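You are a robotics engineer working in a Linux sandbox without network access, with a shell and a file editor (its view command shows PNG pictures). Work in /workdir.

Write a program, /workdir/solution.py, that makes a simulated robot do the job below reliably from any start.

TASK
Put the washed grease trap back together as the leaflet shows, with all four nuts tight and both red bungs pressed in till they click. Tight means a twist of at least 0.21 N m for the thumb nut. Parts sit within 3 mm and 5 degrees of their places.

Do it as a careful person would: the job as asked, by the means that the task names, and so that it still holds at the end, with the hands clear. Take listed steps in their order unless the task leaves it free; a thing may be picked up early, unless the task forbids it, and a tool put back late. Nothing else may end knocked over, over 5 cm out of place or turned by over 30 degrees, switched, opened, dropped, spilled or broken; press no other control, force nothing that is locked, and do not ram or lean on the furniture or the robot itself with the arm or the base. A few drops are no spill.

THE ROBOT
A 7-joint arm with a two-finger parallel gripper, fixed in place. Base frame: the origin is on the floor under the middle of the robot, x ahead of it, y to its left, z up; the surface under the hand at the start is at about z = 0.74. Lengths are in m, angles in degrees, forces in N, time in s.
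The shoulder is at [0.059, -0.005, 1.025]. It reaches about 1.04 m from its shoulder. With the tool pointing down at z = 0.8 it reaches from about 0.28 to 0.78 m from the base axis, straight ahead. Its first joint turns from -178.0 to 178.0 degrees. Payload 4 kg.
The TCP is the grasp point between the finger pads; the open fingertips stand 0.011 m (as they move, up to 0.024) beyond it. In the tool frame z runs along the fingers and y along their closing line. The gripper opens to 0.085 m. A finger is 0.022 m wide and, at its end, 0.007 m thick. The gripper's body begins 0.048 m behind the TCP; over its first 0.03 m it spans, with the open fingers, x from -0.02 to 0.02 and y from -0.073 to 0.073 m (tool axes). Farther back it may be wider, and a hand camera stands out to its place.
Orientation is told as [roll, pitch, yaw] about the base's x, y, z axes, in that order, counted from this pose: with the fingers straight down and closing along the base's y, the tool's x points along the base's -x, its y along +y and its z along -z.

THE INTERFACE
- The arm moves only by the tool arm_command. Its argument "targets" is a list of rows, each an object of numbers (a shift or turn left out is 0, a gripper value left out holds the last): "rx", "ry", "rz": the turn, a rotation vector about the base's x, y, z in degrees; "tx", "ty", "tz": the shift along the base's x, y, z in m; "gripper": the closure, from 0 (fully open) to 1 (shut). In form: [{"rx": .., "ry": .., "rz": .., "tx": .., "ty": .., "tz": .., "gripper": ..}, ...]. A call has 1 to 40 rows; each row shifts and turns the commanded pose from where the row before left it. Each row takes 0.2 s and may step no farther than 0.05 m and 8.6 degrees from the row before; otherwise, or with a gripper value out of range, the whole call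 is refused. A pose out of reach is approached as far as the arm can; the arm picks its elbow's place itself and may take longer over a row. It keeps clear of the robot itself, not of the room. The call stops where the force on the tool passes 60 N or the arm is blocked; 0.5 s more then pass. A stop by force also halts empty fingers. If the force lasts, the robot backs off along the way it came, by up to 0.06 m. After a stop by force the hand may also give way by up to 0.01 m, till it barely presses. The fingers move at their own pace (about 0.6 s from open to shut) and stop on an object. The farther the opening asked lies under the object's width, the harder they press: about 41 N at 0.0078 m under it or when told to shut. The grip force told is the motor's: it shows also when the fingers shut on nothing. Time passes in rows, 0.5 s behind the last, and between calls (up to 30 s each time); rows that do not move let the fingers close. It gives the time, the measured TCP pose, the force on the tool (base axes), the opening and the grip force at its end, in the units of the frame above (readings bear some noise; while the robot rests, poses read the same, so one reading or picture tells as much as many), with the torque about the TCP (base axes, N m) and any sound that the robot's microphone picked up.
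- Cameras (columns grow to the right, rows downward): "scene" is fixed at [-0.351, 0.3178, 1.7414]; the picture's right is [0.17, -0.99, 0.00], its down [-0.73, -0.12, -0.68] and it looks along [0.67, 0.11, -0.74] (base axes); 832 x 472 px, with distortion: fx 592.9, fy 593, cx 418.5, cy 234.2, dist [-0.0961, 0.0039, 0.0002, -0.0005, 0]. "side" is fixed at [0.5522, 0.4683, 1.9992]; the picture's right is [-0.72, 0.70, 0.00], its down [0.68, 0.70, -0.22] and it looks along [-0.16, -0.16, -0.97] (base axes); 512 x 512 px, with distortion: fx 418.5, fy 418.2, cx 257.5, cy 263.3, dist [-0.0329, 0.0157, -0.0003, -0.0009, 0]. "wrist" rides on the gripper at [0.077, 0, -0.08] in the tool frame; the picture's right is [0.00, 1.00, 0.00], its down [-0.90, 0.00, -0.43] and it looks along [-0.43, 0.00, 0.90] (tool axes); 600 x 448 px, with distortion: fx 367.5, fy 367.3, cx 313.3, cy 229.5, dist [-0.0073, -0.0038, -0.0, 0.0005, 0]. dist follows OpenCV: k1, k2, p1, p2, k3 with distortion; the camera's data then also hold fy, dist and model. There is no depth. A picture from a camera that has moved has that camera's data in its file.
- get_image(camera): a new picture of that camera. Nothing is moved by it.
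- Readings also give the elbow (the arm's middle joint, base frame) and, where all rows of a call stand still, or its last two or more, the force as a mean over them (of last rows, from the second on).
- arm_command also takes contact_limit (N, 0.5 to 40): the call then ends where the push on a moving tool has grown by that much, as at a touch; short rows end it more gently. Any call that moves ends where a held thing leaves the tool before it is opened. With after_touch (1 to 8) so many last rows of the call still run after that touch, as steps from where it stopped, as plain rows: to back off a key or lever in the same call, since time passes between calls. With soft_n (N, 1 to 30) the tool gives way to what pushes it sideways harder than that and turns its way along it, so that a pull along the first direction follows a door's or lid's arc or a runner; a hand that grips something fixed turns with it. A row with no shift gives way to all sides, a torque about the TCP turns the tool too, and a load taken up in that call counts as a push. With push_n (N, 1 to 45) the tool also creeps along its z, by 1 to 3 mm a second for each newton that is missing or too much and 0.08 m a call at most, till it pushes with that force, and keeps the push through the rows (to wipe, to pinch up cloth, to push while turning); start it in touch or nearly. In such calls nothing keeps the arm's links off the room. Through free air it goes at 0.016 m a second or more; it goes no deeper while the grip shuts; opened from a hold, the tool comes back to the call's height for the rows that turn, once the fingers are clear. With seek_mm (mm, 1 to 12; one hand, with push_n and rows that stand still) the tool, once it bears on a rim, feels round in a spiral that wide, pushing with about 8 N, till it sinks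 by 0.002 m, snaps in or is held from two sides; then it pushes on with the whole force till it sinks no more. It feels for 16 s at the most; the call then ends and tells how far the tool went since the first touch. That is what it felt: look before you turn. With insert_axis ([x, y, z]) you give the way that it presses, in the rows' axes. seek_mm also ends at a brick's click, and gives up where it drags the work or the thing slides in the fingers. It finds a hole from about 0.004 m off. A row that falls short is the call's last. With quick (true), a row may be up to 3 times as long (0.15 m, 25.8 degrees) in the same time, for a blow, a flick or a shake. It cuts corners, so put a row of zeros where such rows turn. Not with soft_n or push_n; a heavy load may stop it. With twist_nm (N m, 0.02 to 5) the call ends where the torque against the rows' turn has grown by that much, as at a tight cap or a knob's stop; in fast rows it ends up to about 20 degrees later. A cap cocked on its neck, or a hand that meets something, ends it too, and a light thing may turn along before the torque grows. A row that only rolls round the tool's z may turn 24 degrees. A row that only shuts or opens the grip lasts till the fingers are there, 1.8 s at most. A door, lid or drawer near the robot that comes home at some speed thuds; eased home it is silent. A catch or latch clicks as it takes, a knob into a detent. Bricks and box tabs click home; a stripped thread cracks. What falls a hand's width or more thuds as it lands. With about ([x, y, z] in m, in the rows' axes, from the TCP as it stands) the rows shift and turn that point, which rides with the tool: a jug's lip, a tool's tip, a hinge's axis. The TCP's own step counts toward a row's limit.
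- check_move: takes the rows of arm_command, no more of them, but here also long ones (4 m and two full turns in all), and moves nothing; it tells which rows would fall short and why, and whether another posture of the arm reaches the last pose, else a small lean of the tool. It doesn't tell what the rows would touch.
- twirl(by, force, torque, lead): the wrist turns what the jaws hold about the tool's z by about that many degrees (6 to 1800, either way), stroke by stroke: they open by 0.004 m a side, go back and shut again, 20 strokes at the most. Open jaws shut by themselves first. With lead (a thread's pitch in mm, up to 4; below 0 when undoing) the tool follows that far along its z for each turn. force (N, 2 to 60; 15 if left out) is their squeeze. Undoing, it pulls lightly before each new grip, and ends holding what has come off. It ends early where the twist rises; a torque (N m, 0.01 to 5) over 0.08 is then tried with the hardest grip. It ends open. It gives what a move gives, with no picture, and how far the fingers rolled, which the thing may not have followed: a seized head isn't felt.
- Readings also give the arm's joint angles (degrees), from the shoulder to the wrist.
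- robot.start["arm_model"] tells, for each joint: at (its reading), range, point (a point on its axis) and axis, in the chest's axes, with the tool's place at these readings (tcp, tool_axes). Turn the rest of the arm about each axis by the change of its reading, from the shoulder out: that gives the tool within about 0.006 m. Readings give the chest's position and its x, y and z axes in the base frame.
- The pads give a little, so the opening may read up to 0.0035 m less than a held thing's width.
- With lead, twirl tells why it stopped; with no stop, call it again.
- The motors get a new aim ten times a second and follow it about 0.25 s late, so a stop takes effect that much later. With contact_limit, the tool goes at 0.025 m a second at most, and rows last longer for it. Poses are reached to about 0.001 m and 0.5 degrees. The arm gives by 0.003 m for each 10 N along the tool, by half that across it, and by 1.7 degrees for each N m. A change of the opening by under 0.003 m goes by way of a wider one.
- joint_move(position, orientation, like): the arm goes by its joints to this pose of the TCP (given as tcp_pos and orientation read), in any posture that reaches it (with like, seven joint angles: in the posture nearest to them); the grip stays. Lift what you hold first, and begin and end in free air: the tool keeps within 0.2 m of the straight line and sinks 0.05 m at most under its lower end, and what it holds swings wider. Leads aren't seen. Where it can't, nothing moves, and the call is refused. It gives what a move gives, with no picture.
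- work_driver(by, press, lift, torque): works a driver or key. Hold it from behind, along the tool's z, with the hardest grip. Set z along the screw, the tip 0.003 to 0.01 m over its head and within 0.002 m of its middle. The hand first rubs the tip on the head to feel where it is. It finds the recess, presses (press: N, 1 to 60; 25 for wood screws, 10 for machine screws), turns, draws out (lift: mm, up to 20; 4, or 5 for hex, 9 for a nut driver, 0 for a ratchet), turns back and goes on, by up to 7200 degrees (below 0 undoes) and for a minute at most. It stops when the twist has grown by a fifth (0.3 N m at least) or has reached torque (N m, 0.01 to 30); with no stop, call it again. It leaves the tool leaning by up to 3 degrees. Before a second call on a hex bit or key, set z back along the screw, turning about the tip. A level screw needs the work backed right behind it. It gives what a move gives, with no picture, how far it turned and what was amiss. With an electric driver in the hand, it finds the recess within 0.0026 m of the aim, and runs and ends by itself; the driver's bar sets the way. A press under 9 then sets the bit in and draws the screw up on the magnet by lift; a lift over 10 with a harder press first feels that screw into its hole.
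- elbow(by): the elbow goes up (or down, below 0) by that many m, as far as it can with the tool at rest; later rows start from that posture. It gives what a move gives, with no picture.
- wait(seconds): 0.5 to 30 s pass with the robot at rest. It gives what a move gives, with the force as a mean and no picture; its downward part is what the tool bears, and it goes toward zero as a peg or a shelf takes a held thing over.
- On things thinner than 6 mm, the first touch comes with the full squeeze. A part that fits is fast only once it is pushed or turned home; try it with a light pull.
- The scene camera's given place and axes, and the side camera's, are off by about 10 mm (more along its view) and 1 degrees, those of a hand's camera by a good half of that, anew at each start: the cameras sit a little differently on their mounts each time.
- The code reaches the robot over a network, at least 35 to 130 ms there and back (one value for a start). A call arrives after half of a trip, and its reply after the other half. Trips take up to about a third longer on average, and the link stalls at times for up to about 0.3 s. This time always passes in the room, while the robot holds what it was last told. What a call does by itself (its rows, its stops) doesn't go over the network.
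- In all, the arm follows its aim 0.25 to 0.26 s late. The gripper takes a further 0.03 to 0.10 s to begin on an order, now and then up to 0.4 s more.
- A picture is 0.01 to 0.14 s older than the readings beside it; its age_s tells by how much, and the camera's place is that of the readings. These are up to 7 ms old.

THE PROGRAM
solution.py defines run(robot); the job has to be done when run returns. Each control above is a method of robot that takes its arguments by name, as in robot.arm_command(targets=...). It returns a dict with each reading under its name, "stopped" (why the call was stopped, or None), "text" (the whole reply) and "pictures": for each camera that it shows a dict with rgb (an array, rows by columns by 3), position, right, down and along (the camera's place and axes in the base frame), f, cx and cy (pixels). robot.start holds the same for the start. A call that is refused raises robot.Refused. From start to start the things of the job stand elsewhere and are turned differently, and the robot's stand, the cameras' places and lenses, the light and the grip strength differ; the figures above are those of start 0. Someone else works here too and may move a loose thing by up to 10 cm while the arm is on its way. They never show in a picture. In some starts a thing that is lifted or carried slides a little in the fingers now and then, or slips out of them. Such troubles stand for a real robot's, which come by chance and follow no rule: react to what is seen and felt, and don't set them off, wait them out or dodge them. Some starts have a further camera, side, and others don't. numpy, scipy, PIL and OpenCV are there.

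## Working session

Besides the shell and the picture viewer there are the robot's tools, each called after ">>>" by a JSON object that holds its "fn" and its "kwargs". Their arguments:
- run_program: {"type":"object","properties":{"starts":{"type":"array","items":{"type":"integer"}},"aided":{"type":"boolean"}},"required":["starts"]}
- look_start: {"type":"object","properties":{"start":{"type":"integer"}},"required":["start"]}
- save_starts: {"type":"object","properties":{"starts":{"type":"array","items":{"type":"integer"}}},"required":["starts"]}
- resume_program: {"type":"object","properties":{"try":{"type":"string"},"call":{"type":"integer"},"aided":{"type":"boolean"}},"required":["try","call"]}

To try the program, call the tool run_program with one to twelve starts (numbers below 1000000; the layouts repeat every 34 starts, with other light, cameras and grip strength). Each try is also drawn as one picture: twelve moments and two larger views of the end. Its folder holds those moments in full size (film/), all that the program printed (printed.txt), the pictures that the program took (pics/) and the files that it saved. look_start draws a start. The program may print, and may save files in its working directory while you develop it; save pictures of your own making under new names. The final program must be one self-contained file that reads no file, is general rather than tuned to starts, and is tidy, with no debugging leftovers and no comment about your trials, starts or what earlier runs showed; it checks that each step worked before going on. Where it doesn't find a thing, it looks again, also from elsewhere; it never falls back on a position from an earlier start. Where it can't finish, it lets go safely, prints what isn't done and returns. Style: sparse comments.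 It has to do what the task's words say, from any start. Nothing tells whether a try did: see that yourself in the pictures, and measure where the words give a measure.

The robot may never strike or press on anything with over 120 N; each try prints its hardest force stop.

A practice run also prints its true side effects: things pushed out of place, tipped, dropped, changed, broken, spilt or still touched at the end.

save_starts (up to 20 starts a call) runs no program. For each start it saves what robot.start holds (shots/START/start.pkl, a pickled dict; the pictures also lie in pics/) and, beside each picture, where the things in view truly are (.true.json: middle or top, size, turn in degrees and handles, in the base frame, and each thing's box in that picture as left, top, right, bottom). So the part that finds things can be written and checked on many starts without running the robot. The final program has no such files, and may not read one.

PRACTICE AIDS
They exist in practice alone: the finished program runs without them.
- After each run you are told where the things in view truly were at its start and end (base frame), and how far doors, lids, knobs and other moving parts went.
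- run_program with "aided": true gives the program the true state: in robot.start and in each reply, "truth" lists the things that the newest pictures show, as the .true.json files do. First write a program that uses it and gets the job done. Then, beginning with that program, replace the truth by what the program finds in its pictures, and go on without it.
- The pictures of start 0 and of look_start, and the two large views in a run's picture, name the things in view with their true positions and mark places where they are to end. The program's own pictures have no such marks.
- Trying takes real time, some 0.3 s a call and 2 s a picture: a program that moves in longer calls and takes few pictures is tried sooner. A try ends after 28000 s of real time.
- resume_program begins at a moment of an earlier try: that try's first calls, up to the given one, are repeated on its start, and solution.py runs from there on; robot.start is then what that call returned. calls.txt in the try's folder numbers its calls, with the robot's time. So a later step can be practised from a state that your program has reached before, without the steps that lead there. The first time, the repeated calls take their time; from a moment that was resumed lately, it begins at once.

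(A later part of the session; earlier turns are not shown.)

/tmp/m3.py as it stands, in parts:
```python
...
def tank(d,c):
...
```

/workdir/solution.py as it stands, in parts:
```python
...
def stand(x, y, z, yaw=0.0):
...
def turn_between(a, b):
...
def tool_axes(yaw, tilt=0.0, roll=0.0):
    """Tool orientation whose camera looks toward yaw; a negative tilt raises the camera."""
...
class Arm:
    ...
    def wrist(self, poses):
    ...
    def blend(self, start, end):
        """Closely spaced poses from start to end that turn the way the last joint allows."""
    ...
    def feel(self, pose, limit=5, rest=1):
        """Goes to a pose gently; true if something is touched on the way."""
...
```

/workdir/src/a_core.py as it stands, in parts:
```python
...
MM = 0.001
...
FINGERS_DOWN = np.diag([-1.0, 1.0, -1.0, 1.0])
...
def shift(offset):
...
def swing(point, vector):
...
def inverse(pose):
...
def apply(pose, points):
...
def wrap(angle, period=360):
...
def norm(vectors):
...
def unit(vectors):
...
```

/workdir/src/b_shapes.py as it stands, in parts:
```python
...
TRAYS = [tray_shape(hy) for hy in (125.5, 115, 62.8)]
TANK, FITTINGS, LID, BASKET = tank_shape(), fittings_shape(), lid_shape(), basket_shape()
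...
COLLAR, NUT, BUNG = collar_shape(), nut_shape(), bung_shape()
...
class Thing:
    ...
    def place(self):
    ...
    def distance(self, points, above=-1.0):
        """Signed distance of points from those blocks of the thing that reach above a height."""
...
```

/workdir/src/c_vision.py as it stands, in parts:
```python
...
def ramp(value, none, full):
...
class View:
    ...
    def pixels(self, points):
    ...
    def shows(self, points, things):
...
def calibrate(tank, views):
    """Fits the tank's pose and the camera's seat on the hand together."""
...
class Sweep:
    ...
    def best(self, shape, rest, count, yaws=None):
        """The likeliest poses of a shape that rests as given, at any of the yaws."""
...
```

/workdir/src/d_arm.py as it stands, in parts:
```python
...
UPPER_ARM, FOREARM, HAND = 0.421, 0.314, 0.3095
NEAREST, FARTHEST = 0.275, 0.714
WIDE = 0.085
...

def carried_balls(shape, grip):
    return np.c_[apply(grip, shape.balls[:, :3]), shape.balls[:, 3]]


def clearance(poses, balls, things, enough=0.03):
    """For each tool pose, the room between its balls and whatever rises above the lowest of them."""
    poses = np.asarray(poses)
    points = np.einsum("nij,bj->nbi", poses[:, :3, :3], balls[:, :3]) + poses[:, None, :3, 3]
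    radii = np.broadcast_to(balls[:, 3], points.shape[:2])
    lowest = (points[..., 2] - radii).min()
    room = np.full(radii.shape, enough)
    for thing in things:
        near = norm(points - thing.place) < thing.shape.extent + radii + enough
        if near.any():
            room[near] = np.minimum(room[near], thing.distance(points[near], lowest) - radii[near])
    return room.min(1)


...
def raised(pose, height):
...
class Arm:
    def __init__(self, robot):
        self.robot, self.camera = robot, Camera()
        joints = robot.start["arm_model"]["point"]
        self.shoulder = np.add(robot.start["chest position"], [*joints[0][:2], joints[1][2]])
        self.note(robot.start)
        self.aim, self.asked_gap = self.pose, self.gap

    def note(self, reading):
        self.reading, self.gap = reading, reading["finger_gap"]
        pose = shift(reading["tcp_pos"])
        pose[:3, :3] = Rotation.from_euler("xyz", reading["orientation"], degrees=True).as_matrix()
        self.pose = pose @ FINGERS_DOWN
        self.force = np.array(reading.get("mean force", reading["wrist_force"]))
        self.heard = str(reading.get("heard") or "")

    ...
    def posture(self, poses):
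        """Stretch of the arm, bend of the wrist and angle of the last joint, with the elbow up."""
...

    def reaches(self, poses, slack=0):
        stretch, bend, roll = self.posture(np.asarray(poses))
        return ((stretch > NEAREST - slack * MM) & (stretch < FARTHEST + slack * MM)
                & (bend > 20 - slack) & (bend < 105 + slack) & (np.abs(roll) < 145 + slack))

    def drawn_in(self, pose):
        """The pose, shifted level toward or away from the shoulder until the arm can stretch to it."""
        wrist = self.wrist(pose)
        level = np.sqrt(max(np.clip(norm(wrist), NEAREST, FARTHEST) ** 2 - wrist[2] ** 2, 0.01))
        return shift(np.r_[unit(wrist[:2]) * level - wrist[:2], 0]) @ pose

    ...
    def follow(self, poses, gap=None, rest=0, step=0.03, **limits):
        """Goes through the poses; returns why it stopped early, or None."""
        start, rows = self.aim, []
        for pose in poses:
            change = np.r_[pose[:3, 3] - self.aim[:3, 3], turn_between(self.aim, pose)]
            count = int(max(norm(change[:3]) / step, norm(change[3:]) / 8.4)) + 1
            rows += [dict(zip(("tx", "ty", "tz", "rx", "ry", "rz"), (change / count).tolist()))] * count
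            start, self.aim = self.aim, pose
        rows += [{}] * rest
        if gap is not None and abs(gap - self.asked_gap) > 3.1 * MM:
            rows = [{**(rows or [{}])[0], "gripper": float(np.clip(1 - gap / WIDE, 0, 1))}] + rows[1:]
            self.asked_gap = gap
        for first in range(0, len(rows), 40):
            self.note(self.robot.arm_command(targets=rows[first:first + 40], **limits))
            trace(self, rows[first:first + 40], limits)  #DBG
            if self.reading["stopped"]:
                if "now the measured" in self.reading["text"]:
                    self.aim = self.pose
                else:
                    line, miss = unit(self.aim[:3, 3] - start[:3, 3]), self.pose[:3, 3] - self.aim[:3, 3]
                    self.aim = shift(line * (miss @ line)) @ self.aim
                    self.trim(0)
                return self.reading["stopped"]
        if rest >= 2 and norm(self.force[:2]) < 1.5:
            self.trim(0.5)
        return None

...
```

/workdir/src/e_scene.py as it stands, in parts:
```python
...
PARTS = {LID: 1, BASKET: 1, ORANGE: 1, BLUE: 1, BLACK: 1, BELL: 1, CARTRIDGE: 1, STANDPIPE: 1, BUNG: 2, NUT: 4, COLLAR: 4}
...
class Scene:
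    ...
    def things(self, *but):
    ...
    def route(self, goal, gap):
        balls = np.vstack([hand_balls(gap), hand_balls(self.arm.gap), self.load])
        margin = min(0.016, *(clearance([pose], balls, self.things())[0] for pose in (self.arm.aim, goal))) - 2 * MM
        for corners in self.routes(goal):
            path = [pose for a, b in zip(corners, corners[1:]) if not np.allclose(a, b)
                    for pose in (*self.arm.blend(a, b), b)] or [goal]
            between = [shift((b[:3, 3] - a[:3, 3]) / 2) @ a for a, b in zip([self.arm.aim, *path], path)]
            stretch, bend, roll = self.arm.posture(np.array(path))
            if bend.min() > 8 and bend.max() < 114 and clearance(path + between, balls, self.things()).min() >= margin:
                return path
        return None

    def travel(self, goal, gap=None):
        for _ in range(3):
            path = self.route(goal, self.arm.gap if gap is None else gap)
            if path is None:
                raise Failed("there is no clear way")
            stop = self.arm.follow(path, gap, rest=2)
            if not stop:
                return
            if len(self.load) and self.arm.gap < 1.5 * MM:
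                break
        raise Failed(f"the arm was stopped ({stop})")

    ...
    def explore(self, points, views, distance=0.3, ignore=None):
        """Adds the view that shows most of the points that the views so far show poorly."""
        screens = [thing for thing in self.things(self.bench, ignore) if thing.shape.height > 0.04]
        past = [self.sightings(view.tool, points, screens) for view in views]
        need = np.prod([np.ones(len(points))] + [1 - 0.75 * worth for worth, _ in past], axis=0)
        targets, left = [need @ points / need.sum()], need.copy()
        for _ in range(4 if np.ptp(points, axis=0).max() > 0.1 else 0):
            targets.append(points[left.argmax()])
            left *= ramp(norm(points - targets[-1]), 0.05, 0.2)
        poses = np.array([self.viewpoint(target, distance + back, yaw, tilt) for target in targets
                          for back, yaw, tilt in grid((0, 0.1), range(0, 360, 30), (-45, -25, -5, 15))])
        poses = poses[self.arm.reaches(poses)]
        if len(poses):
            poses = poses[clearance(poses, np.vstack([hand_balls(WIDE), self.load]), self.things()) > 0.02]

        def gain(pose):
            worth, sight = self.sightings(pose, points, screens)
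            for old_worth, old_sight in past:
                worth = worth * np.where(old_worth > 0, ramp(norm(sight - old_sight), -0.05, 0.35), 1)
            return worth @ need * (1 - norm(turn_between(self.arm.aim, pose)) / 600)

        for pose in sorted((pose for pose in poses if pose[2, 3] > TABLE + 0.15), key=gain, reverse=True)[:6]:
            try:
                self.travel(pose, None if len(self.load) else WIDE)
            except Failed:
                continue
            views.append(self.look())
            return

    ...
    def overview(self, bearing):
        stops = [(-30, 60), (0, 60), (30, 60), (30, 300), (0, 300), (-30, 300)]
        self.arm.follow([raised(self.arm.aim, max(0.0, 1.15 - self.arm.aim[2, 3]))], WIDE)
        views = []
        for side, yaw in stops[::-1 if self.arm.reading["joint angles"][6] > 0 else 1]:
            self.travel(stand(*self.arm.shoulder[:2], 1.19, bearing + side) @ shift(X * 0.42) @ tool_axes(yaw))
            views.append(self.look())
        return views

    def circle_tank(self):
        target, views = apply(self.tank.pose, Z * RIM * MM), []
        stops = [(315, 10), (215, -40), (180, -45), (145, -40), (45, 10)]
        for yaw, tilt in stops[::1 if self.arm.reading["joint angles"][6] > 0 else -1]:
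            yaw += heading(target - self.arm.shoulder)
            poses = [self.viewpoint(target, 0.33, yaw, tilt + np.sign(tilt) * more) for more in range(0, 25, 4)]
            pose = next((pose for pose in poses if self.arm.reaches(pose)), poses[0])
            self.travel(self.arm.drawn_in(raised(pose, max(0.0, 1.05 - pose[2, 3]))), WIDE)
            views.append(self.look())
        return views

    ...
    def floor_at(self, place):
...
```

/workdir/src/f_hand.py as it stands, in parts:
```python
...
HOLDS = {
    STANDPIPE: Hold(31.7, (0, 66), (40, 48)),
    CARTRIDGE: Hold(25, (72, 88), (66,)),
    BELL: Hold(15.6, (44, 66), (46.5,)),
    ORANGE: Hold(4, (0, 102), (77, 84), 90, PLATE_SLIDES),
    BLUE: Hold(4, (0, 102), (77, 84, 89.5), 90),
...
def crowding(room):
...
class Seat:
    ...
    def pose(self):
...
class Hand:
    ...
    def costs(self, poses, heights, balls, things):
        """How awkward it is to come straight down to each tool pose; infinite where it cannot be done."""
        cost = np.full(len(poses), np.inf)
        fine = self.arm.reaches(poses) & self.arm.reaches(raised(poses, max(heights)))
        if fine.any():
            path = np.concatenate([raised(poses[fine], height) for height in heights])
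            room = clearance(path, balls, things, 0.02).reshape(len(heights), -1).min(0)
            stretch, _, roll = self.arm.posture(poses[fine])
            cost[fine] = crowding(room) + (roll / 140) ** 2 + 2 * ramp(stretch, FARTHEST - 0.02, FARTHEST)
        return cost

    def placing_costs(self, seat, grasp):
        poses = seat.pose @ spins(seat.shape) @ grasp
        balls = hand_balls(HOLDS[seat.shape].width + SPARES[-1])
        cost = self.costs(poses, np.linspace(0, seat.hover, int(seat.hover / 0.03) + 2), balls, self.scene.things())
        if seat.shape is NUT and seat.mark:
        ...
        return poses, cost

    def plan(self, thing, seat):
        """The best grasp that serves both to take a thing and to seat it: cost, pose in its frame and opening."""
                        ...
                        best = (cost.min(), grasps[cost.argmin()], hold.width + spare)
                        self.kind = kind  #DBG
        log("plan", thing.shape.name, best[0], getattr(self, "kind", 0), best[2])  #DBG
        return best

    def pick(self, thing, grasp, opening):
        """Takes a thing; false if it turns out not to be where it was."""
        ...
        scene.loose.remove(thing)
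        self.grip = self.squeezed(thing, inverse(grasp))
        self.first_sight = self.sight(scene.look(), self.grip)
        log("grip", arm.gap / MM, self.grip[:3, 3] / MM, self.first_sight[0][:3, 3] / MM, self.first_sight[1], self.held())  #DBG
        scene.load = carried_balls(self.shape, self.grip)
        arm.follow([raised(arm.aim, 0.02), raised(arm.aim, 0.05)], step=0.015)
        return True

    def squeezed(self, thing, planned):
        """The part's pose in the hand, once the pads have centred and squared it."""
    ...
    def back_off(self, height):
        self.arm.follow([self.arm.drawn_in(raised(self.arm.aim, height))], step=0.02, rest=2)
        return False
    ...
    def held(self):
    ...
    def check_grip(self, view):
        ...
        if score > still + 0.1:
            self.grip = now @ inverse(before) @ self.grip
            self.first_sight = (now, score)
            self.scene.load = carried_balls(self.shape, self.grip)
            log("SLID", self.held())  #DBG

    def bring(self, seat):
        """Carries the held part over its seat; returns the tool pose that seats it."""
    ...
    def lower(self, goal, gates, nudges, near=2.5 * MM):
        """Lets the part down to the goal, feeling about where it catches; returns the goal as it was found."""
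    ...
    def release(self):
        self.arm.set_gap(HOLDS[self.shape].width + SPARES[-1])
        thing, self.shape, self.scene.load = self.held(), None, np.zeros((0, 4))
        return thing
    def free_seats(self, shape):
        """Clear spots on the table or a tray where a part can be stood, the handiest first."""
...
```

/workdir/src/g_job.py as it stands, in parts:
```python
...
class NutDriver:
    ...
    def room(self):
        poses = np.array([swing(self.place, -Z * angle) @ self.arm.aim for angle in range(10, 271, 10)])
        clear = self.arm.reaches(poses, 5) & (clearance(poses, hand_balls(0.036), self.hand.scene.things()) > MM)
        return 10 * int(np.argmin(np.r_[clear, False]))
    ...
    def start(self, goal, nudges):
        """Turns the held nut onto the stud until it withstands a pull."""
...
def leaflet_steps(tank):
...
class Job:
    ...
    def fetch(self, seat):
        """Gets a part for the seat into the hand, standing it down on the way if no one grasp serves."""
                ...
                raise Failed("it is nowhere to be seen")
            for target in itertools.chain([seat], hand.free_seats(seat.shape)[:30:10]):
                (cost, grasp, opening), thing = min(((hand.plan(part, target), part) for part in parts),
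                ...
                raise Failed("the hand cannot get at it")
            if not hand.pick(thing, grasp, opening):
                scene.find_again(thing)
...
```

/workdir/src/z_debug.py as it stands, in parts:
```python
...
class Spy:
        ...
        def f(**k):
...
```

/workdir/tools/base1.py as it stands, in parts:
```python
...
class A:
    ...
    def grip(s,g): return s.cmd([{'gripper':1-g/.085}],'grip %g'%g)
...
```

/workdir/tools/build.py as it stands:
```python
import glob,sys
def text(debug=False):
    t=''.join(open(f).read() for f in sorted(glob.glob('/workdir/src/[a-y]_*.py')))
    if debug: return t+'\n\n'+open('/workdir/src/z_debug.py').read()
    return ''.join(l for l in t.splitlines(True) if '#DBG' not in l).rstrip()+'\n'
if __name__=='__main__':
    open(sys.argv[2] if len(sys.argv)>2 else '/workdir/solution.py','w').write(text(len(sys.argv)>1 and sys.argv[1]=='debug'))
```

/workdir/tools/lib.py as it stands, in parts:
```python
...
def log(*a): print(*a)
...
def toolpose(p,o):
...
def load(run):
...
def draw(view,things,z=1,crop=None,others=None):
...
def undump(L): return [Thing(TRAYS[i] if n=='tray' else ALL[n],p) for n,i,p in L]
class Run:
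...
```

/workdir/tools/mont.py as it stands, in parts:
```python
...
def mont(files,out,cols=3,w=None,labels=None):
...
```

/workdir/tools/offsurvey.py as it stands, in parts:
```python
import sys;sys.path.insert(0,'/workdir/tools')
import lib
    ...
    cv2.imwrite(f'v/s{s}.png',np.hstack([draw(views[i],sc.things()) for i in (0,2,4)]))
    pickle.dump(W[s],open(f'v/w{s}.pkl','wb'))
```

```bash
cd /workdir && cat > tools/pr.sh <<'E'
#!/bin/bash
grep -v '^\.\.\.\.' /workdir/runs/$1/printed.txt | grep -v -E '^\s+[~^]+|^  File|^    | spot | tray ' | cut -c1-${2:-200}
E
chmod +x tools/pr.sh; tools/pr.sh 013_start1; tail -5 runs/013_start1/trace.txt
```

```text
23 v10 47s gauge 0.738 [0.569 0.181] [0.563 0.001 0.741] [-3.48 -2.09 -1.4]
23 v10 47s bench [0.739 0.613 0.624] [0.247 0.003 0.74] -0.161
23 v10 47s leaflet [0.582 0.306 0.303 0.687 0.188 0.197]
23 v10 47s ===== standpipe
23 v10 47s plan standpipe 1.95 [0.000 0.040 0.000 0.000] 0.050
25 v11 65s refine standpipe [-0.519 -0.078 -0.97] 0.000 0.783 <err -0.1 0.0 0.0 t0>
27 v12 68s refine standpipe [-0.033 0.107 0.000] 0.000 0.73 <err -0.2 0.1 0.0 t0>
29 v13 70s refine standpipe [-0.155 -0.024 0.000] 0.000 0.608 <err -0.3 0.1 0.0 t0>
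32 v14 73s grip 32.2 [-0.29 0.000 62.9] [-0.591 0.386 62.7] 0.701 <err -0.4 0.0 -0.0 t0>
35 v15 82s in hand [0.089 -0.049 -0.183] [0.042 0.249 -0.000] 0.701 0.576 0.668 <err 0.6 0.7 -0.0 t0>
35 v15 82s track [-0.574 0.001] 0.927 0.643 0.598
41 v15 93s seated [-0.092 -0.574 -0.001] [0.5 0.1 0.4] <err 0.4 0.9 -0.0 t0>
44 v16 97s CHECK standpipe [-0.542 -0.822 0.035] 0.000 0.811 <err 0.6 1.6 0.0 t0>
44 v16 97s track [0.341 0.961] 1.11 0.65 0.615
44 v16 97s ===== cartridge
44 v16 97s plan cartridge 1.58 [0.000 0.066 0.000 0.000] 0.043
46 v17 103s refine cartridge [0.093 -0.316 0.020] 0.000 0.727 <err 0.6 -0.4 0.0 t0>
48 v18 106s refine cartridge [0.157 0.133 0.000] 0.000 0.668 <err 0.8 -0.2 0.0 t0>
50 v19 108s refine cartridge [-0.093 -0.089 0.000] 0.000 0.638 <err 0.7 -0.3 0.0 t0>
52 v20 110s grip 24.8 [0.282 0.000 90.1] [-1.03 0.332 89.4] 0.596 <err 0.5 -0.3 0.0 t0>
55 v21 119s in hand [0.424 0.243 -0.089] [0.048 -0.020 0.000] 0.596 0.571 0.632 <err -0.4 0.1 -0.1 t0>
55 v21 119s track [0.028 -0.538] 1.47 0.659 0.491
61 v21 130s caught at 15.2 [-1 -0.1 -0.3] <err -0.1 0.1 0.2 t0>
63 v21 132s pecked in [0.778 1.84 0.000] [0.000 -0.000 0.000]
64 v21 134s seated [0.089 -0.081 0.1] [-1.3 -0.8 1.2] <err 0.4 0.3 0.1 t0>
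67 v22 137s CHECK cartridge [0.98 1.75 0.175] 0.000 0.724 <err -0.4 -1.5 0.0 t0>
67 v22 137s track [0.023 0.034] 0.149 0.688 0.688
67 v22 137s ===== bell
67 v22 137s plan bell 0.173 [0.000 0.046 0.000 0.000] 0.034
69 v23 142s refine bell [-0.197 -0.077 0.432] 0.000 0.597 <err 0.1 0.2 0.0 t0>
71 v24 144s refine bell [-0.023 -0.106 0.000] 0.000 0.555 <err 0.1 0.1 0.0 t0>
73 v25 146s refine bell [-0.14 -0.039 0.000] 0.000 0.587 <err -0.0 0.0 0.0 t0>
76 v26 149s grip 15.6 [-0.666 -0.000 70.7] [-0.618 0.23 71.6] 0.563 <err -0.3 -0.1 0.0 t0>
79 v27 158s in hand [-0.366 0.104 0.093] [0.050 0.098 0.000] 0.563 0.464 0.578 <err 0.2 -0.3 0.2 t0>
79 v27 158s SLID <err 0.2 -0.7 0.1 t0>
79 v27 158s track [0.359 -0.167] 0.965 0.618 0.59
85 v27 168s seated [0.116 -0.679 -0.090] [-1.31 -0.96 5.51] <err 0.2 -0.4 -0.1 t0>
88 v28 172s CHECK bell [0.053 -0.888 -0.795] 0.000 0.519 <err 0.0 0.3 0.0 t0>
88 v28 172s track [0.222 -0.202] 0.738 0.637 0.59
88 v28 172s ===== orange baffle
88 v28 172s plan orange baffle 2.39 [0.000 0.077 0.000 0.000] 0.022
90 v29 177s refine orange baffle [-0.478 -0.132 -1.35] 0.891 0.711 <err -0.1 -0.8 -0.0 t1>
92 v30 180s refine orange baffle [-0.4 -0.007 0.001] 1.13 0.78 <err -0.3 -0.7 -0.0 t1>
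94 v31 182s refine orange baffle [-0.175 0.102 0.001] 1.21 0.71 <err -0.4 -0.6 -0.0 t1>
97 v32 185s grip 3.9 [-0.224 0.000 102] [-0.185 0.073 101] 0.778 <err -0.3 -0.6 -0.0 t2>
98 v32 187s EXC Traceback (most recent call last):
<run_path>.Failed: there is no clear way

98 v32 187s END left 15 real 182 cpu 17
91 179.8 n4 {'contact_limit': 4} p[0.5933, -0.3073, 0.8753] miss[-0.3 -0.6  0.3] [-0.2  0.  -0.1] F[ 0.22  0.   -0.1 ] T[-0.03, 0.02, 0.03] g22.8/0 j[-30  50  -1  60   2  71 -65]  
93 182.2 n4 {'contact_limit': 4} p[0.5931, -0.3072, 0.845] miss[-0.5 -0.6  0. ] [-0.1 -0.2 -0.1] F[ 0.21  0.22 -0.1 ] T[-0.01, -0.02, -0.02] g22.8/0 j[-30  52  -1  62   2  66 -65]  
95 183.6 n3 {'contact_limit': 4} p[0.5941, -0.3066, 0.8454] miss[ 0.5 -0.2  0.4] [ 0.3 -0.  -0.2] F[-0.29  0.05 -0.27] T[0.0, 0.02, 0.0] g22.8/0 j[-30  52  -1  61   1  68 -65]  
96 184.8 n1  p[0.5941, -0.3066, 0.8455] miss[ 0.2 -0.1  0.3] [-0.1  0.4 -0.1] F[ 0.04 -0.1   0.36] T[0.03, -0.03, 0.06] g3.9/23 j[-30  53  -1  61   2  68 -65]  
98 186.6 n5  p[0.5937, -0.3069, 0.8949] miss[-0.2 -0.4 -0.3] [-0.1  0.4 -0.1] F[-0.2 -0.4 -1.2] T[0.03, 0.01, 0.02] g3.9/23 j[-30  50   0  57   1  74 -65]  
```

```bash
cd /workdir
cat > tools/offplan.py <<'E'
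import sys;sys.path.insert(0,'/workdir/tools')
import lib,os
from lib import *
out=[];lib.log=lambda *a:out.append(a);lib.trace=lambda *a:None
class Fake:
    def __init__(s,st):
        s.start=pickle.load(open(f'shots/{st}/start.pkl','rb'));s.pose=toolpose(s.start['tcp_pos'],s.start['orientation']);s.gap=.085;s.j7=s.start['joint angles'][6];s.ext=[0,0,180,0]
    def arm_command(s,targets,**k):
        a=s.job.arm
        for r in targets:
            s.pose=shift([r.get(c,0) for c in('tx','ty','tz')])@swing(s.pose[:3,3],[r.get(c,0) for c in('rx','ry','rz')])@s.pose
            if 'gripper' in r: s.gap=max(.085*(1-r['gripper']),s.width if r['gripper']==1 else 0)
            st,b,ro=a.posture(s.pose);s.j7+=wrap(ro-s.j7);s.ext=[max(s.ext[0],st*1000),max(s.ext[1],b),min(s.ext[2],b),max(s.ext[3],abs(s.j7))]
        return s.wait()
    def wait(s,**k):
        return {'tcp_pos':s.pose[:3,3],'orientation':Rotation.from_matrix((s.pose@FINGERS_DOWN)[:3,:3]).as_euler('xyz',degrees=True),'finger_gap':s.gap,'wrist_force':[0,0,0],'torque':[0,0,0],'stopped':None,'text':'','joint angles':[0]*6+[s.j7]}
def world(s):
    r=Fake(s);j=r.job=Job(r);sc=j.scene;T=undump(pickle.load(open(f'v/w{s}.pkl','rb')));r.width=0
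    sc.tank=T[0];sc.bench=T[1];sc.fixtures=[t for t in T[1:] if t.shape not in PARTS];sc.loose=[t for t in T if t.shape in PARTS]
    for t in sc.loose:
        if t.shape is not LID: t.pose[2,3]=sc.floor_at(t.place)
    j.arm.follow([raised(j.arm.aim,1.15-j.arm.aim[2,3])]);sc.look=lambda:None
    return r,j
HAVE=sorted(int(f[3:-4]) for f in glob.glob('v/w[0-9]*.pkl'))
if __name__=='__main__':
  for s in [int(a) for a in sys.argv[1:]] or HAVE:
    r,j=world(s);sc=j.scene;h=j.hand
    sc.refine=lambda t,v:t;sc.track_tank=lambda *a:True;h.sight=lambda v,g:(g,1);h.check_grip=lambda v:None;h.aim_at_mark=lambda *a:np.eye(4)
    o=f'{s}:';t0=time.time()
    for seat in leaflet_steps(sc.tank):
        if not any(t.shape is seat.shape for t in sc.loose): o+=' none';continue
        r.width=HOLDS[seat.shape].width;out.clear();err=''
        try:
            j.fetch(seat);goal=h.bring(seat);h.lower(goal,seat.gates,[]);h.release();h.back_off(max(.07,seat.hover))
        except Failed as e:
            err='!'+str(e)[:16].upper()
            if h.shape: h.release()
            else: sc.loose.remove([t for t in sc.loose if t.shape is seat.shape][0])
        o+=' '+seat.shape.name[:3]+'>'.join('%.0f(%s)'%(a[1],','.join('%d'%x for x in (a[2][0],a[2][2]*1000+a[2][3])if x)) for a in out if a[0]=='chosen').replace('()','')+err
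        sc.mounted.append(Thing(seat.shape,seat.pose))
    print(o,'t%.0f'%(time.time()-t0),np.round(r.ext).astype(int),flush=True)
E
python3 - <<'E'
p='/workdir/src/f_hand.py';s=open(p).read()
s=s.replace("                        self.kind = kind  #DBG\n","                        thing.kind = kind  #DBG\n")
s=s.replace('''        log("plan", thing.shape.name, best[0], getattr(self, "kind", 0), best[2])  #DBG\n''','')
open(p,'w').write(s)
p='/workdir/src/g_job.py';s=open(p).read()
s=s.replace('''            if not hand.pick(thing, grasp, opening):''','''            log("chosen", cost, thing.kind, opening / MM, target is seat, thing.place)  #DBG
            if not hand.pick(thing, grasp, opening):''')
open(p,'w').write(s)
E
cat > tools/world.py <<'E'
import sys,pickle,glob
for d in sorted(glob.glob('/workdir/runs/%s*'%sys.argv[1])):
    s=int(d.split('start')[1]);L=pickle.load(open(d+'/log.pkl','rb'))
    if not L['snaps'] or s>39 or L['snaps'][0]['left']<18: continue
    S=L['snaps'][0];pickle.dump([('tank',0,S['tank'])]+S['fixtures']+S['loose'],open(f'/workdir/v/w{s}.pkl','wb'))
E
python3 tools/world.py 013; (python3 tools/offplan.py 0 1 2 4 5 8 > /tmp/o1 2>&1 & python3 tools/offplan.py 11 13 18 22 24 26 29 > /tmp/o2 2>&1; wait); cat /tmp/o1 /tmp/o2 | cut -c1-400
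```

```text
0: sta2 car0 bel1 ora3(-8)!THERE IS NO CLEA blu13!THERE IS NO CLEA bla7(-40)!THERE IS NO CLEA bas1!THERE IS NO CLEA lid2(-8) col4 col8(32) col14 col28(32) nut6 nut10(8) nut13 nut37(32) bun2 bun4(8) t14 [714  98  13 157]
1: sta2 car2 bel0 ora2!THERE IS NO CLEA blu13!THERE IS NO CLEA bla7(-40)!THERE IS NO CLEA bas1!THERE IS NO CLEA lid0 col4(8) col5(8) col18(32) col30(8) nut8(8) nut8(8) nut16 nut31(16) bun2 bun6(16) t9 [714 106  21 155]
2: sta2 car2(-16) bel5(-32) ora3(-8)!THERE IS NO CLEA blu14(-8)!THERE IS NO CLEA bla7(40)!THERE IS NO CLEA bas2(-8)!THERE IS NO CLEA lid6(-8,-15) col5(-16) col2 col3(-8) col2 nut22(-24) nut8(8) nut27(-24) nut48(-8) bun3(8) bun4 t10 [714  97  20 133]
4: sta2(-8) car0 bel1(-8) ora4(-8)!THERE IS NO CLEA blu13!THERE IS NO CLEA bla7(-40)!THERE IS NO CLEA bas2!THERE IS NO CLEA lid3(15) col2 col2 col9(24) col12(24) nut11(8) nut39(-24) nut22(24) nut53(-24) bun0 bun4(-8) t9 [714  97  22 175]
5: sta6(-32) car5(-24) bel0 ora9(-40)>2!THERE IS NO CLEA blu13!THERE IS NO CLEA bla8(-8,40)!THERE IS NO CLEA bas1!THERE IS NO CLEA lid3(-16) col2 col12(40) col36(32) col!THE HAND CANNOT  nut6 nut15(-16) nut32(-32) none bun2 bun2 t15 [714  98  10 141]
8: sta2 car0 bel4(-24) ora!THE HAND CANNOT  blu13!THERE IS NO CLEA bla8(-8,40)!THERE IS NO CLEA bas1!THERE IS NO CLEA lid2(-8) col2 col9(16) col8 col10(-8) nut7 nut12(-8) nut18(-32) nut12 bun2 bun3 t9 [714  97  23 158]
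11: sta2 car2(-16) bel0 ora3(-8)!THERE IS NO CLEA blu13!THERE IS NO CLEA bla7(-40)!THERE IS NO CLEA bas1!THERE IS NO CLEA lid0 col3 col6(16) col6(16) col!THE HAND CANNOT  nut9(8) nut35(32) nut27(24) none bun7 bun7(16) t14 [714  97  18 142]
13: sta3(-16) car1(-8) bel3(-24) ora6(-32)!THE HAND CANNOT  blu15(-16)!THERE IS NO CLEA bla7(-40)!THERE IS NO CLEA bas2!THERE IS NO CLEA lid1(-8) col2 col2 col6(-24) col18(32) nut9(8) nut39(-32) nut11 nut60(-32) bun4(8) bun9(-16) t10 [714  98  19 144]
18: sta3(-16) car3(-24) bel2(-16) ora!THE HAND CANNOT  blu13!THERE IS NO CLEA bla7(40)!THERE IS NO CLEA bas1!THERE IS NO CLEA lid3(-24) col3 col2 col9(-24) col9(24) nut6 nut27(-32) nut12(8) nut10!THE HAND CANNOT  bun1 bun8(16) t10 [714  95  21 144]
22: sta1 car1(-8) bel0 ora4(-8)!THERE IS NO CLEA blu38(-32)!THERE IS NO CLEA bla5(-32)>5(-40)>5(-40)>5(-40)>5(-40)>5(-40)>5(-40)!IT COULD NOT BE  bas4(-8,15)>5(-40)>5(-40)>5(-40)>5(-40)>5(-40)>5(-40)!IT COULD NOT BE  lid1(-8) col8(-32) col8(-32) col3 col4 nut25(-40) nut6 nut44(-32) nut11(8) bun6(-16) bun2 t7 [714  97  20 145]
24: sta3(-8) car0 bel0 ora6(-24)!THERE IS NO CLEA blu13!THERE IS NO CLEA bla7(40)!THERE IS NO CLEA bas5(15)!THERE IS NO CLEA lid0 col5(-16) col6(16) col!THE HAND CANNOT  col!THE HAND CANNOT  nut18(-32) nut6 nut2(8)>6(8)!THE HAND CANNOT  nut!THE HAND CANNOT  bun3(-8) bun4 t26 [714  95  22 139]
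26: sta1 car2(-16) bel0 ora7(-32)!THERE IS NO CLEA blu15(-16)!THERE IS NO CLEA bla10(-16,40)!THERE IS NO CLEA bas7(-16,-15)!THERE IS NO CLEA lid4(15) col6(-24) col20(40) col3 col3 nut20(-32) nut8 nut3>5!THE HAND CANNOT  nut!THE HAND CANNOT  bun6(-24) bun3 t16 [714  95  15 169]
29: sta5(-32)>1 car1(-8) bel3(-16) ora4(-16)!THERE IS NO CLEA blu14(-8)!THERE IS NO CLEA bla8(-16,-40)!THERE IS NO CLEA bas4(-16)!THERE IS NO CLEA lid1(-8) col10(32) col36(24) col37(24) col!THE HAND CANNOT  nut25(-32) nut7 nut29(-24) nut37(32) bun5(-16) bun2 t11 [714  98  20 154]
```

```bash
cd /workdir && python3 tools/build.py debug && cat >> solution.py <<'E'

def _run(robot):
    j=Job(robot);a=j.arm
    def show(tag):
        s,b,r=a.posture(a.aim)
        log(tag,s*1000,b,r,(a.pose[:3,3]-a.aim[:3,3])/MM,turn_between(a.aim,a.pose),np.round(a.reading['joint angles']),a.force,a.reading['stopped'] or '',[l for l in a.reading['text'].splitlines() if 'short' in l or 'reach' in l])
    a.trim=lambda s:None
    def go(p): a.follow([*a.blend(a.aim,p),p],rest=3)
    def at(stretch,z,bearing,yaw,tilt=0):
        p=stand(*a.shoulder[:2],z,bearing)@tool_axes(yaw,tilt);w=a.wrist(p);d=np.array([np.cos(np.radians(bearing)),np.sin(np.radians(bearing)),0])
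        return shift(d*(np.sqrt(stretch**2-w@w+(w@d)**2)-w@d))@p
    go(raised(a.aim,.08))
    go(at(.70,1.0,25,180));show('far')
    for s in (.715,.722,.726,.729,.732,.735):
        a.follow([at(s,1.0,25,180)],rest=3);show('far')
        a.feel(at(s,.97,25,180),4,2);show(' feel')
    go(at(.5,1.0,25,180))
    for yaw in (30,15,9,5,0,-8,90,200,330,345,351,355,360):
        go(at(.5,1.0,25,yaw));show('yaw%d'%yaw)
    for yaw in (340,180,20):
        go(at(.36,.95,20,yaw))
        for s in (.28,.26,.25,.24):
            a.follow([at(s,.82,20,yaw)],rest=3);show('near')
    go(at(.36,.95,20,20))
E
```

```text
(no output)
```

>>> {"fn": "run_program", "kwargs": {"starts": [1], "aided": true}}

```text
start 1: the program ran to its end; ended at 123 s after 45 calls; force stops 0; side effects: none; picture: runs/014_start1/film.png
truly, at the start (base frame, m): grease trap tank middle [0.562, 0.001, 0.808], turned 67.0 degrees; strainer basket middle [0.415, -0.298, 0.794], turned -4.0 degrees; slotted black baffle middle [0.545, -0.303, 0.795], turned -4.0 degrees; blue weir baffle middle [0.498, -0.3, 0.795], turned -4.0 degrees; orange outlet baffle middle [0.593, -0.306, 0.795], turned -4.0 degrees; enzyme cartridge middle [0.473, -0.535, 0.784], turned 94.0 degrees; white standpipe middle [0.415, -0.43, 0.777], turned 71.0 degrees; grey trap bell middle [0.322, -0.321, 0.777], turned -60.0 degrees; grease trap lid middle [0.619, 0.363, 0.777], turned -166.0 degrees; nylon collar middle [0.379, -0.064, 0.748], turned -38.0 degrees; nylon collar middle [0.307, -0.113, 0.748], turned 52.0 degrees; nylon collar middle [0.332, 0.08, 0.748], turned 165.0 degrees; nylon collar middle [0.372, -0.014, 0.748], turned -127.0 degrees; thumb nut middle [0.271, -0.042, 0.747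], turned 150.0 degrees; thumb nut middle [0.325, 0.038, 0.751], turned 13.0 degrees; thumb nut middle [0.282, 0.22, 0.747], turned -47.0 degrees
truly, at the end (base frame, m): grease trap tank middle [0.562, 0.001, 0.808], turned 67.0 degrees; strainer basket middle [0.415, -0.298, 0.794], turned -4.0 degrees; slotted black baffle middle [0.545, -0.303, 0.795], turned -4.0 degrees; blue weir baffle middle [0.498, -0.3, 0.795], turned -4.0 degrees; orange outlet baffle middle [0.593, -0.306, 0.795], turned -4.0 degrees; enzyme cartridge middle [0.473, -0.535, 0.784], turned 94.0 degrees; white standpipe middle [0.415, -0.43, 0.777], turned 71.0 degrees; grey trap bell middle [0.322, -0.321, 0.777], turned -60.0 degrees; grease trap lid middle [0.619, 0.363, 0.777], turned -166.0 degrees; nylon collar middle [0.379, -0.064, 0.748], turned -38.0 degrees; nylon collar middle [0.307, -0.113, 0.748], turned 52.0 degrees; nylon collar middle [0.332, 0.08, 0.748], turned 165.0 degrees; nylon collar middle [0.372, -0.014, 0.748], turned -127.0 degrees; thumb nut middle [0.271, -0.042, 0.747], turned 150.0 degrees; thumb nut middle [0.325, 0.038, 0.751], turned 13.0 degrees; thumb nut middle [0.282, 0.22, 0.747], turned -47.0 degrees
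................................................................................................................................................................................................................................................................................................................................................................................................................................................................................................................................................................................................................................................................................................................................................................................................................................................................................................................................................................................................................................................................................................................................................................................................................................................................................................................................................................................................................................................................................................................................................................................................................................................................................................................................................................................................................................................................................................................................................................................................................................................................................................................................................................................................................................................................................................................................................................................................................................................................................................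........................................................
45 v-1 123s END left 0 real 76.6 cpu 0.463
```

```bash
cd /workdir && tools/pr.sh 014_start1 260
```

```text
2 v-1 9s far 700 93.3 -0.000 [-1.07 1.04 -1.3] [-0.133 0.049 -0.3] [22 51 -10 36 8 93 -3] [0.25 0.5 0.16]  []
3 v-1 11s far 715 97.9 -0.000 [-0.924 1.12 -0.7] [-0.091 -0.042 0.100] [23 55 -9 28 8 98 -2] [-0.19 0.080 0.58]  []
4 v-1 13s  feel 715 95.3 -0.000 [-2.1 0.95 -0.9] [-0.091 -0.042 0.100] [23 57 -9 28 8 95 -2] [0.33 0.15 -0.22]  []
5 v-1 15s far 722 101 0.000 [-1.03 -0.106 -1.1] [-0.091 -0.042 0.100] [23 57 -9 23 8 100 -2] [-0.080 -0.020 0.47]  []
6 v-1 17s  feel 722 98.1 -0.000 [-1.09 0.586 -0.8] [-0.091 -0.042 0.100] [24 60 -9 23 8 98 -2] [0.13 -0.11 -0.45]  []
7 v-1 18s far 726 103 -0.000 [-1.28 -0.145 -0.9] [-0.091 -0.042 0.100] [24 59 -9 20 8 102 -1] [-0.35 -0.11 -0.030]  []
8 v-1 21s  feel 726 100 -0.000 [-1.46 0.281 -1.1] [-0.091 -0.042 0.100] [24 61 -8 20 8 99 -1] [0.14 -0.22 -0.010]  []
9 v-1 22s far 729 104 -0.000 [-1.43 0.377 -1] [-0.091 -0.042 0.100] [24 60 -8 17 8 103 -1] [0.050 -0.040 0.18]  []
10 v-1 25s  feel 729 102 -0.000 [-1.86 0.327 -1] [-0.091 -0.042 0.100] [24 62 -8 17 7 101 -1] [0.15 0.26 -0.31]  []
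11 v-1 26s far 732 107 -0.000 [-1.58 0.3 -0.9] [-0.091 -0.042 0.100] [24 62 -8 13 7 105 -1] [0.18 -0.42 0.31]  []
12 v-1 29s  feel 732 104 0.000 [-1.66 0.774 -0.7] [-0.091 -0.042 0.100] [24 64 -8 12 7 103 -1] [-0.2 0.33 0.23]  []
13 v-1 30s far 735 113 -0.000 [-1.43 0.025 -0.8] [-0.091 -0.042 0.100] [24 64 -8 8 7 108 -0.000] [-0.39 0.12 0.28]  []
14 v-1 33s  feel 735 110 -0.000 [-0.562 0.522 -0.3] [-0.091 -0.042 0.100] [25 68 -7 5 7 107 -0.000] [-0.010 -0.17 0.21]  []
16 v-1 42s yaw30 500 67.8 -150 [-1.02 0.691 -0.9] [0.049 -0.279 -0.000] [35 16 13 96 -4 68 -146] [0.000 -0.11 0.2]  []
17 v-1 44s yaw15 500 67.8 -165 [-0.72 0.291 -0.6] [-0.101 -0.346 0.099] [37 16 16 96 -5 68 -160] [0.34 -0.2 0.030]  []
18 v-1 46s yaw9 500 67.8 -171 [-1.02 0.891 -0.100] [0.334 -0.137 0.101] [38 16 17 96 -6 68 -165] [-0.12 -0.13 -0.33]  []
19 v-1 48s yaw5 500 67.8 -175 [-0.92 0.591 -0.7] [0.173 0.1 -0.000] [38 17 18 96 -6 68 -169] [-0.16 0.040 -0.010]  []
21 v-1 59s yaw0 500 67.8 180 [-0.62 0.491 -0.6] [0.133 -0.048 0.000] [-11 24 -52 94 20 71 160] [0.090 0.070 0.25]  []
22 v-1 61s yaw-8 500 67.8 172 [-1.12 1.09 -0.6] [0.000 0.000 0.4] [-10 24 -50 95 19 70 154] [0.080 0.12 0.090]  []
23 v-1 69s yaw90 500 67.8 -90 [-1.02 0.791 -0.9] [0.175 -0.139 -0.1] [28 16 4 96 -1 67 -89] [0.14 -0.020 -0.020]  []
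24 v-1 74s yaw200 500 67.8 20 [-1.02 0.091 -0.9] [-0.071 -0.071 0.000] [13 17 -16 95 5 68 15] [0.15 0.12 0.13]  []
25 v-1 79s yaw330 500 67.8 150 [-1.32 0.391 -0.6] [0.000 0.000 -0.2] [-6 22 -43 95 16 70 134] [-0.070 -0.3 -0.060]  []
26 v-1 81s yaw345 500 67.8 165 [-1.12 0.291 -0.3] [0.000 0.000 -0.1] [-9 23 -49 95 18 70 147] [-0.030 0.19 0.17]  []
27 v-1 82s yaw351 500 67.8 171 [-1.12 0.191 -1.1] [0.027 -0.096 -0.3] [-10 24 -50 95 19 70 152] [-0.020 0.060 0.11]  []
28 v-1 84s yaw355 500 67.8 175 [-1.22 0.391 -1] [0.034 -0.094 -0.2] [-11 24 -51 95 20 71 155] [0.010 -0.24 0.060]  []
29 v-1 86s yaw360 500 67.8 180 [-1.32 0.491 -0.7] [0.042 -0.091 -0.2] [-12 25 -53 95 20 71 160] [0.23 0.030 0.14]  []
31 v-1 91s near 280 21.9 160 [-0.527 1.08 -0.2] [0.1 0.000 -0.000] [-8 24 -35 138 32 26 125] [0.23 -0.12 -0.63]  []
32 v-1 92s near 260 19.9 160 [-0.735 0.304 -0.3] [0.100 -0.100 0.000] [-8 22 -35 141 33 24 124] [-0.25 -0.1 -0.16]  []
33 v-1 94s near 250 18.9 160 [-0.629 0.355 -0.4] [0.1 0.000 -0.000] [-8 21 -35 143 33 22 124] [0.13 -0.12 0.060]  []
34 v-1 95s near 240 17.8 160 [-0.834 -0.062 -0.6] [0.100 -0.100 0.000] [-9 20 -35 145 34 21 124] [-0.070 0.010 0.14]  []
36 v-1 103s near 280 21.9 -0.000 [-1.83 0.281 -1.2] [0.068 -0.188 -0.2] [9 21 -14 138 13 22 -14] [0.15 0.17 -0.78]  []
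37 v-1 105s near 260 19.9 -0.000 [-1.83 0.804 -1.4] [0.068 -0.188 -0.2] [9 19 -13 142 13 20 -14] [-0.23 -0.040 -0.22]  []
38 v-1 106s near 250 18.9 -0.000 [-2.03 0.355 -1.4] [0.068 -0.188 -0.2] [9 18 -13 144 13 18 -14] [-0.14 0.040 0.060]  []
39 v-1 108s near 240 17.8 -0.000 [-1.43 0.738 -1.4] [-0.29 0.214 -0.199] [-8 21 -35 145 34 22 -37] [-0.13 0.26 -0.070]  []
41 v-1 116s near 280 21.9 -160 [-2.43 0.181 -1.2] [-0.141 0.012 -0.100] [15 20 -6 138 6 22 -167] [0.15 0.1 -0.33]  []
42 v-1 117s near 260 19.9 -160 [-2.33 0.504 -0.9] [-0.141 0.012 -0.100] [18 18 -3 142 3 20 -164] [-0.14 0.030 0.11]  []
43 v-1 119s near 250 18.9 -160 [-2.33 1.05 -1] [-0.141 0.012 -0.100] [18 17 -3 144 3 19 -164] [0.070 -0.010 0.040]  []
44 v-1 120s near 240 17.8 -160 [-0.734 0.938 0.4] [-0.141 0.012 -0.100] [7 17 -16 145 15 19 -176] [-0.080 0.000 0.13]  []
45 v-1 123s END left 0 real 76.6 cpu 0.463
```

```bash
cd /workdir
python3 - <<'E'
p='/workdir/src/d_arm.py';s=open(p).read()
s=s.replace("NEAREST, FARTHEST = 0.275, 0.714","NEAREST, FARTHEST = 0.25, 0.731")
a=s.index("    def reaches(self");b=s.index("    def drawn_in")
s=s[:a]+'''    def strain(self, poses, slack=0.0):
        """How near each pose takes the arm to its limits; infinite beyond them."""
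        stretch, bend, roll = self.posture(np.asarray(poses))
        within = (stretch > NEAREST) & (stretch < FARTHEST + slack) & (bend > 15) & (bend < 110) & (np.abs(roll) < 172)
        strain = (roll / 140) ** 2 + 3 * (ramp(stretch, 0.7, 0.735) + ramp(stretch, 0.29, 0.25)
                                          + ramp(bend, 25, 15) + ramp(np.abs(roll), 150, 172))
        return np.where(within, strain, np.inf)

    def leaned(self, pose):
        """The pose, leaned about the foot of what is held by the few degrees that bring it within reach."""
        axis, pivot = unit(np.cross(self.wrist(pose), Z)), apply(pose, self.foot)
        for angle in np.arange(0, 8.1, 0.25):
            trial = swing(pivot, axis * angle) @ pose
            if norm(self.wrist(trial)) < FARTHEST + 0.5 * MM:
                break
        return trial

'''+s[b:]
s=s.replace("        self.aim, self.asked_gap = self.pose, self.gap\n","        self.aim, self.asked_gap, self.foot = self.pose, self.gap, np.zeros(3)\n")
s=s.replace('''        for pose in poses:
            change =''','''        for pose in map(self.leaned, poses):
            change =''')
s=s.replace('''                    line, miss = unit(self.aim[:3, 3] - start[:3, 3]), self.pose[:3, 3] - self.aim[:3, 3]
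                    self.aim = shift(line * (miss @ line)) @ self.aim
''','''                    line = self.aim[:3, 3] - start[:3, 3]
                    share = (self.pose[:3, 3] - start[:3, 3]) @ line / (line @ line + 1e-12)
                    twist = turn_between(start, self.aim) * np.clip(share, 0, 1)
                    self.aim = shift(line * share) @ swing(start[:3, 3], twist) @ start
''')
open(p,'w').write(s)

p='/workdir/src/e_scene.py';s=open(p).read()
s=s.replace('''        margin = min(0.016, *(clearance([pose], balls, self.things())[0] for pose in (self.arm.aim, goal))) - 2 * MM
''','')
s=s.replace('''            stretch, bend, roll = self.arm.posture(np.array(path))
            if bend.min() > 8 and bend.max() < 114 and clearance(path + between, balls, self.things()).min() >= margin:
''','''            bend = self.arm.posture(np.array(path))[1]
            room = clearance([self.arm.aim, *between, *path], balls, self.things())
            if bend.min() > 8 and bend.max() < 114 and room.min() >= min(0.016, room[0], room[-1]) - 2 * MM:
''')
s=s.replace('''            path = self.route(goal, self.arm.gap''','''            path = self.route(self.arm.leaned(goal), self.arm.gap''')
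s=s.replace("poses = poses[self.arm.reaches(poses)]","poses = poses[self.arm.strain(poses) < 2.5]")
s=s.replace("if self.arm.reaches(pose))","if self.arm.strain(pose) < 2.5)")
open(p,'w').write(s)

p='/workdir/src/f_hand.py';s=open(p).read()
a=s.index("        cost = np.full(len(poses), np.inf)");b=s.index("    def placing_costs")
s=s[:a]+'''        top = raised(poses, max(heights))
        cost = self.arm.strain(poses, 5 * MM) + self.arm.strain(top, 0.04) / 2
        cost += np.maximum(norm(self.arm.wrist(top)) - FARTHEST, 0) / MM
        fine = np.isfinite(cost)
        if fine.any():
            path = np.concatenate([raised(poses[fine], height) for height in heights])
            cost[fine] += crowding(clearance(path, balls, things, 0.02).reshape(len(heights), -1).min(0))
        return cost

'''+s[b:]
s=s.replace('''        self.grip = self.squeezed(thing, inverse(grasp))
''','''        self.carry(self.squeezed(thing, inverse(grasp)))
''')
s=s.replace("        scene.load = carried_balls(self.shape, self.grip)\n        arm.follow","        arm.follow")
s=s.replace('''            self.grip = now @ inverse(before) @ self.grip
            self.first_sight = (now, score)
            self.scene.load = carried_balls(self.shape, self.grip)
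''','''            self.carry(now @ inverse(before) @ self.grip)
            self.first_sight = (now, score)
''')
s=s.replace('''    def squeezed(self''','''    def carry(self, grip):
        balls = self.shape.balls
        self.grip, self.arm.foot, self.scene.load = grip, grip[:3, 3], np.c_[apply(grip, balls[:, :3]), balls[:, 3]]

    def squeezed(self''')
s=s.replace("thing, self.shape, self.scene.load = self.held(), None, np.zeros((0, 4))","thing = self.held()\n        self.shape, self.arm.foot, self.scene.load = None, np.zeros(3), np.zeros((0, 4))")
s=s.replace("self.arm.follow([self.arm.drawn_in(raised(self.arm.aim, height))], step=0.02, rest=2)","self.arm.follow([raised(self.arm.aim, height)], step=0.02, rest=2)")
open(p,'w').write(s)
p='/workdir/src/d_arm.py';s=open(p).read()
a=s.index("def carried_balls");b=s.index("def clearance");s=s[:a]+s[b:]
open(p,'w').write(s)
p='/workdir/src/g_job.py';s=open(p).read()
s=s.replace("self.arm.reaches(poses, 5) &","np.isfinite(self.arm.strain(poses)) &")
s=s.replace("itertools.chain([seat], hand.free_seats(seat.shape)[:30:10])","[seat, *([] if seat.shape.period else hand.free_seats(seat.shape)[:30:10])]")
open(p,'w').write(s)
E
cat > tools/op.sh <<'E'
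#!/bin/bash
cd /workdir; L=($(ls v/w[0-9]*.pkl | sed 's/[^0-9]//g' | sort -n)); [ $# -gt 0 ] && L=($@); n=$(( (${#L[@]}+1)/2 ))
(python3 tools/offplan.py ${L[@]:0:$n} > /tmp/o1 2>&1 & python3 tools/offplan.py ${L[@]:$n} > /tmp/o2 2>&1; wait); cat /tmp/o1 /tmp/o2 | sed -E 's/ [a-z]{3}[0-9](\([-0-9,]*\))?( |$)/ /g; s/ [a-z]{3}[0-9](\([-0-9,]*\))?( |$)/ /g;s/ blu13 / /' | cut -c1-300
E
chmod +x tools/op.sh; tools/op.sh
```

```text
0: ora3 col5 col20(32) nut10(8) nut13 nut24(32) t17 [731 107  13 164]
1: ora3 col5(8) col18(-8) nut11 nut28(16) t11 [730 115  18 166]
2: ora4(-8) blu14 col5(-16) nut18(-24) nut21 nut40(-32) t14 [731 107  12 169]
4: ora4 col2 col12(24) nut11(8) nut29(-32) nut15 nut50(-24) t13 [731 100  22 175]
5: ora12(-24,20) col2 col10(8) col23(32) col!THE HAND CANNOT  nut13(-8) nut28(-32) none t19 [731 106  13 156]
8: ora8(-24) col2 col10(16) col11(-8) nut10 nut16(-8) nut11 t11 [731 106  23 164]
11: ora3(-8) col3 col!THE HAND CANNOT  nut16 nut28(24) none t18 [726  99  16 169]
13: ora20(-48) blu14 col2 col14(32)!THERE IS NO CLEA nut26(-32) nut21 nut37(-40) bun10(-16) t14 [731 100  19 172]
18: ora32(-40,-40) blu14 col3 nut6 nut19(-40) nut11 nut38(-32) t9 [731 102  23 169]
22: ora4(-8) blu15 bla42(-40,-40) col9(-32) nut21(-40) nut31(-32) nut11 t7 [731 102  18 171]
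24: ora6(-24) col5(-16) col!THE HAND CANNOT  col!THE HAND CANNOT  nut16(-32) nut22(-16) nut10(8) t22 [731 108  22 169]
26: ora7(-24) blu15(-8) bla10(-8,40) col12(32) nut18(-24) nut27(-40) nut11 t8 [731 101  20 169]
29: sta17(-24) blu14(-8) col8(-24) col36(24) col37(24) col!THE HAND CANNOT  nut22(-32) nut16(-8) nut27(-24) t16 [731 109  16 170]
```

```bash
cd /workdir && cat > /tmp/t2.py <<'E'
import sys;sys.path.insert(0,'/workdir/tools')
from offplan import *
for s in (5,11,13,24,29,0):
    r,j=world(s);sc=j.scene;h=j.hand
    sc.loose=[t for t in sc.loose if t.shape in (NUT,COLLAR,BUNG)];st=leaflet_steps(sc.tank);sc.mounted=[Thing(LID,st[7].pose)]
    for t in [t for t in sc.loose if t.shape is COLLAR]:
        c=h.plan(t,h.free_seats(COLLAR)[0])[0]
        if c>12: print(s,'cost %.0f'%c,'r %.2f'%norm((t.place-j.arm.shoulder)[:2]),'z',t.place[2].round(3),'in tank',(apply(inverse(sc.tank.pose),t.place)[:2]*1000).round(),[(o.shape.name,round(1000*float(o.distance(t.place+Z*.007,.746)))) for o in sc.things(t) if o.distance(t.place+Z*.007,.746)<.07])
E
python3 /tmp/t2.py
```

```text
5 cost 22 r 0.45 z 0.744 in tank [-106. -210.] [('tray', 11), ('nut', 49), ('collar', 40)]
5 cost inf r 0.47 z 0.744 in tank [-155. -206.] [('tray', 69), ('tray', 11), ('nut', 43), ('collar', 40)]
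11 cost inf r 0.28 z 0.744 in tank [ -13. -223.] [('tray', 7), ('nut', 48), ('collar', 31)]
24 cost inf r 0.36 z 0.744 in tank [323. -84.] [('tray', 59), ('tray', 11)]
24 cost inf r 0.43 z 0.744 in tank [218. -50.] [('tank', 64), ('tray', 5), ('bung', 36)]
29 cost 33 r 0.44 z 0.744 in tank [ 84. 235.] [('tray', 8), ('nut', 29), ('nut', 42), ('collar', 66)]
29 cost inf r 0.44 z 0.744 in tank [263. 148.] [('tray', 9), ('bung', 56), ('nut', 69)]
29 cost 35 r 0.32 z 0.74 in tank [167. 326.] [('tray', 8), ('nut', 47), ('collar', 50)]
0 cost 18 r 0.45 z 0.74 in tank [-108.  158.] [('tray', 14), ('collar', 33)]
```

```bash
cd /workdir && cat > /tmp/t3.py <<'E'
import sys;sys.path.insert(0,'/workdir/tools')
from lib import *
ims=[]
for s in (24,11,29):
    views,cam,_=load(f'011_start{s}');T=undump(pickle.load(open(f'v/w{s}.pkl','rb')));calibrate(T[0],views)
    trays=[t for t in T if t.shape in TRAYS]
    c=min([t for t in T if t.shape is COLLAR],key=lambda t:min(o.distance(t.place+Z*.007,.746) for o in trays))
    vs=[v for v in views if v.shows(np.array([c.place+Z*.01]),T[:1])[0]][:4]
    for v in (vs*4)[:4]:
        im=draw(v,[c]+trays,5);u=(v.pixels(c.place)*5).astype(int);im=cv2.copyMakeBorder(im,150,150,150,150,0);ims.append(im[u[1]:u[1]+300,u[0]:u[0]+300])
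mont(ims,'v/a.png',4)
E
rm -f v/a.png; python3 /tmp/t3.py
```

```text
(no output)
```

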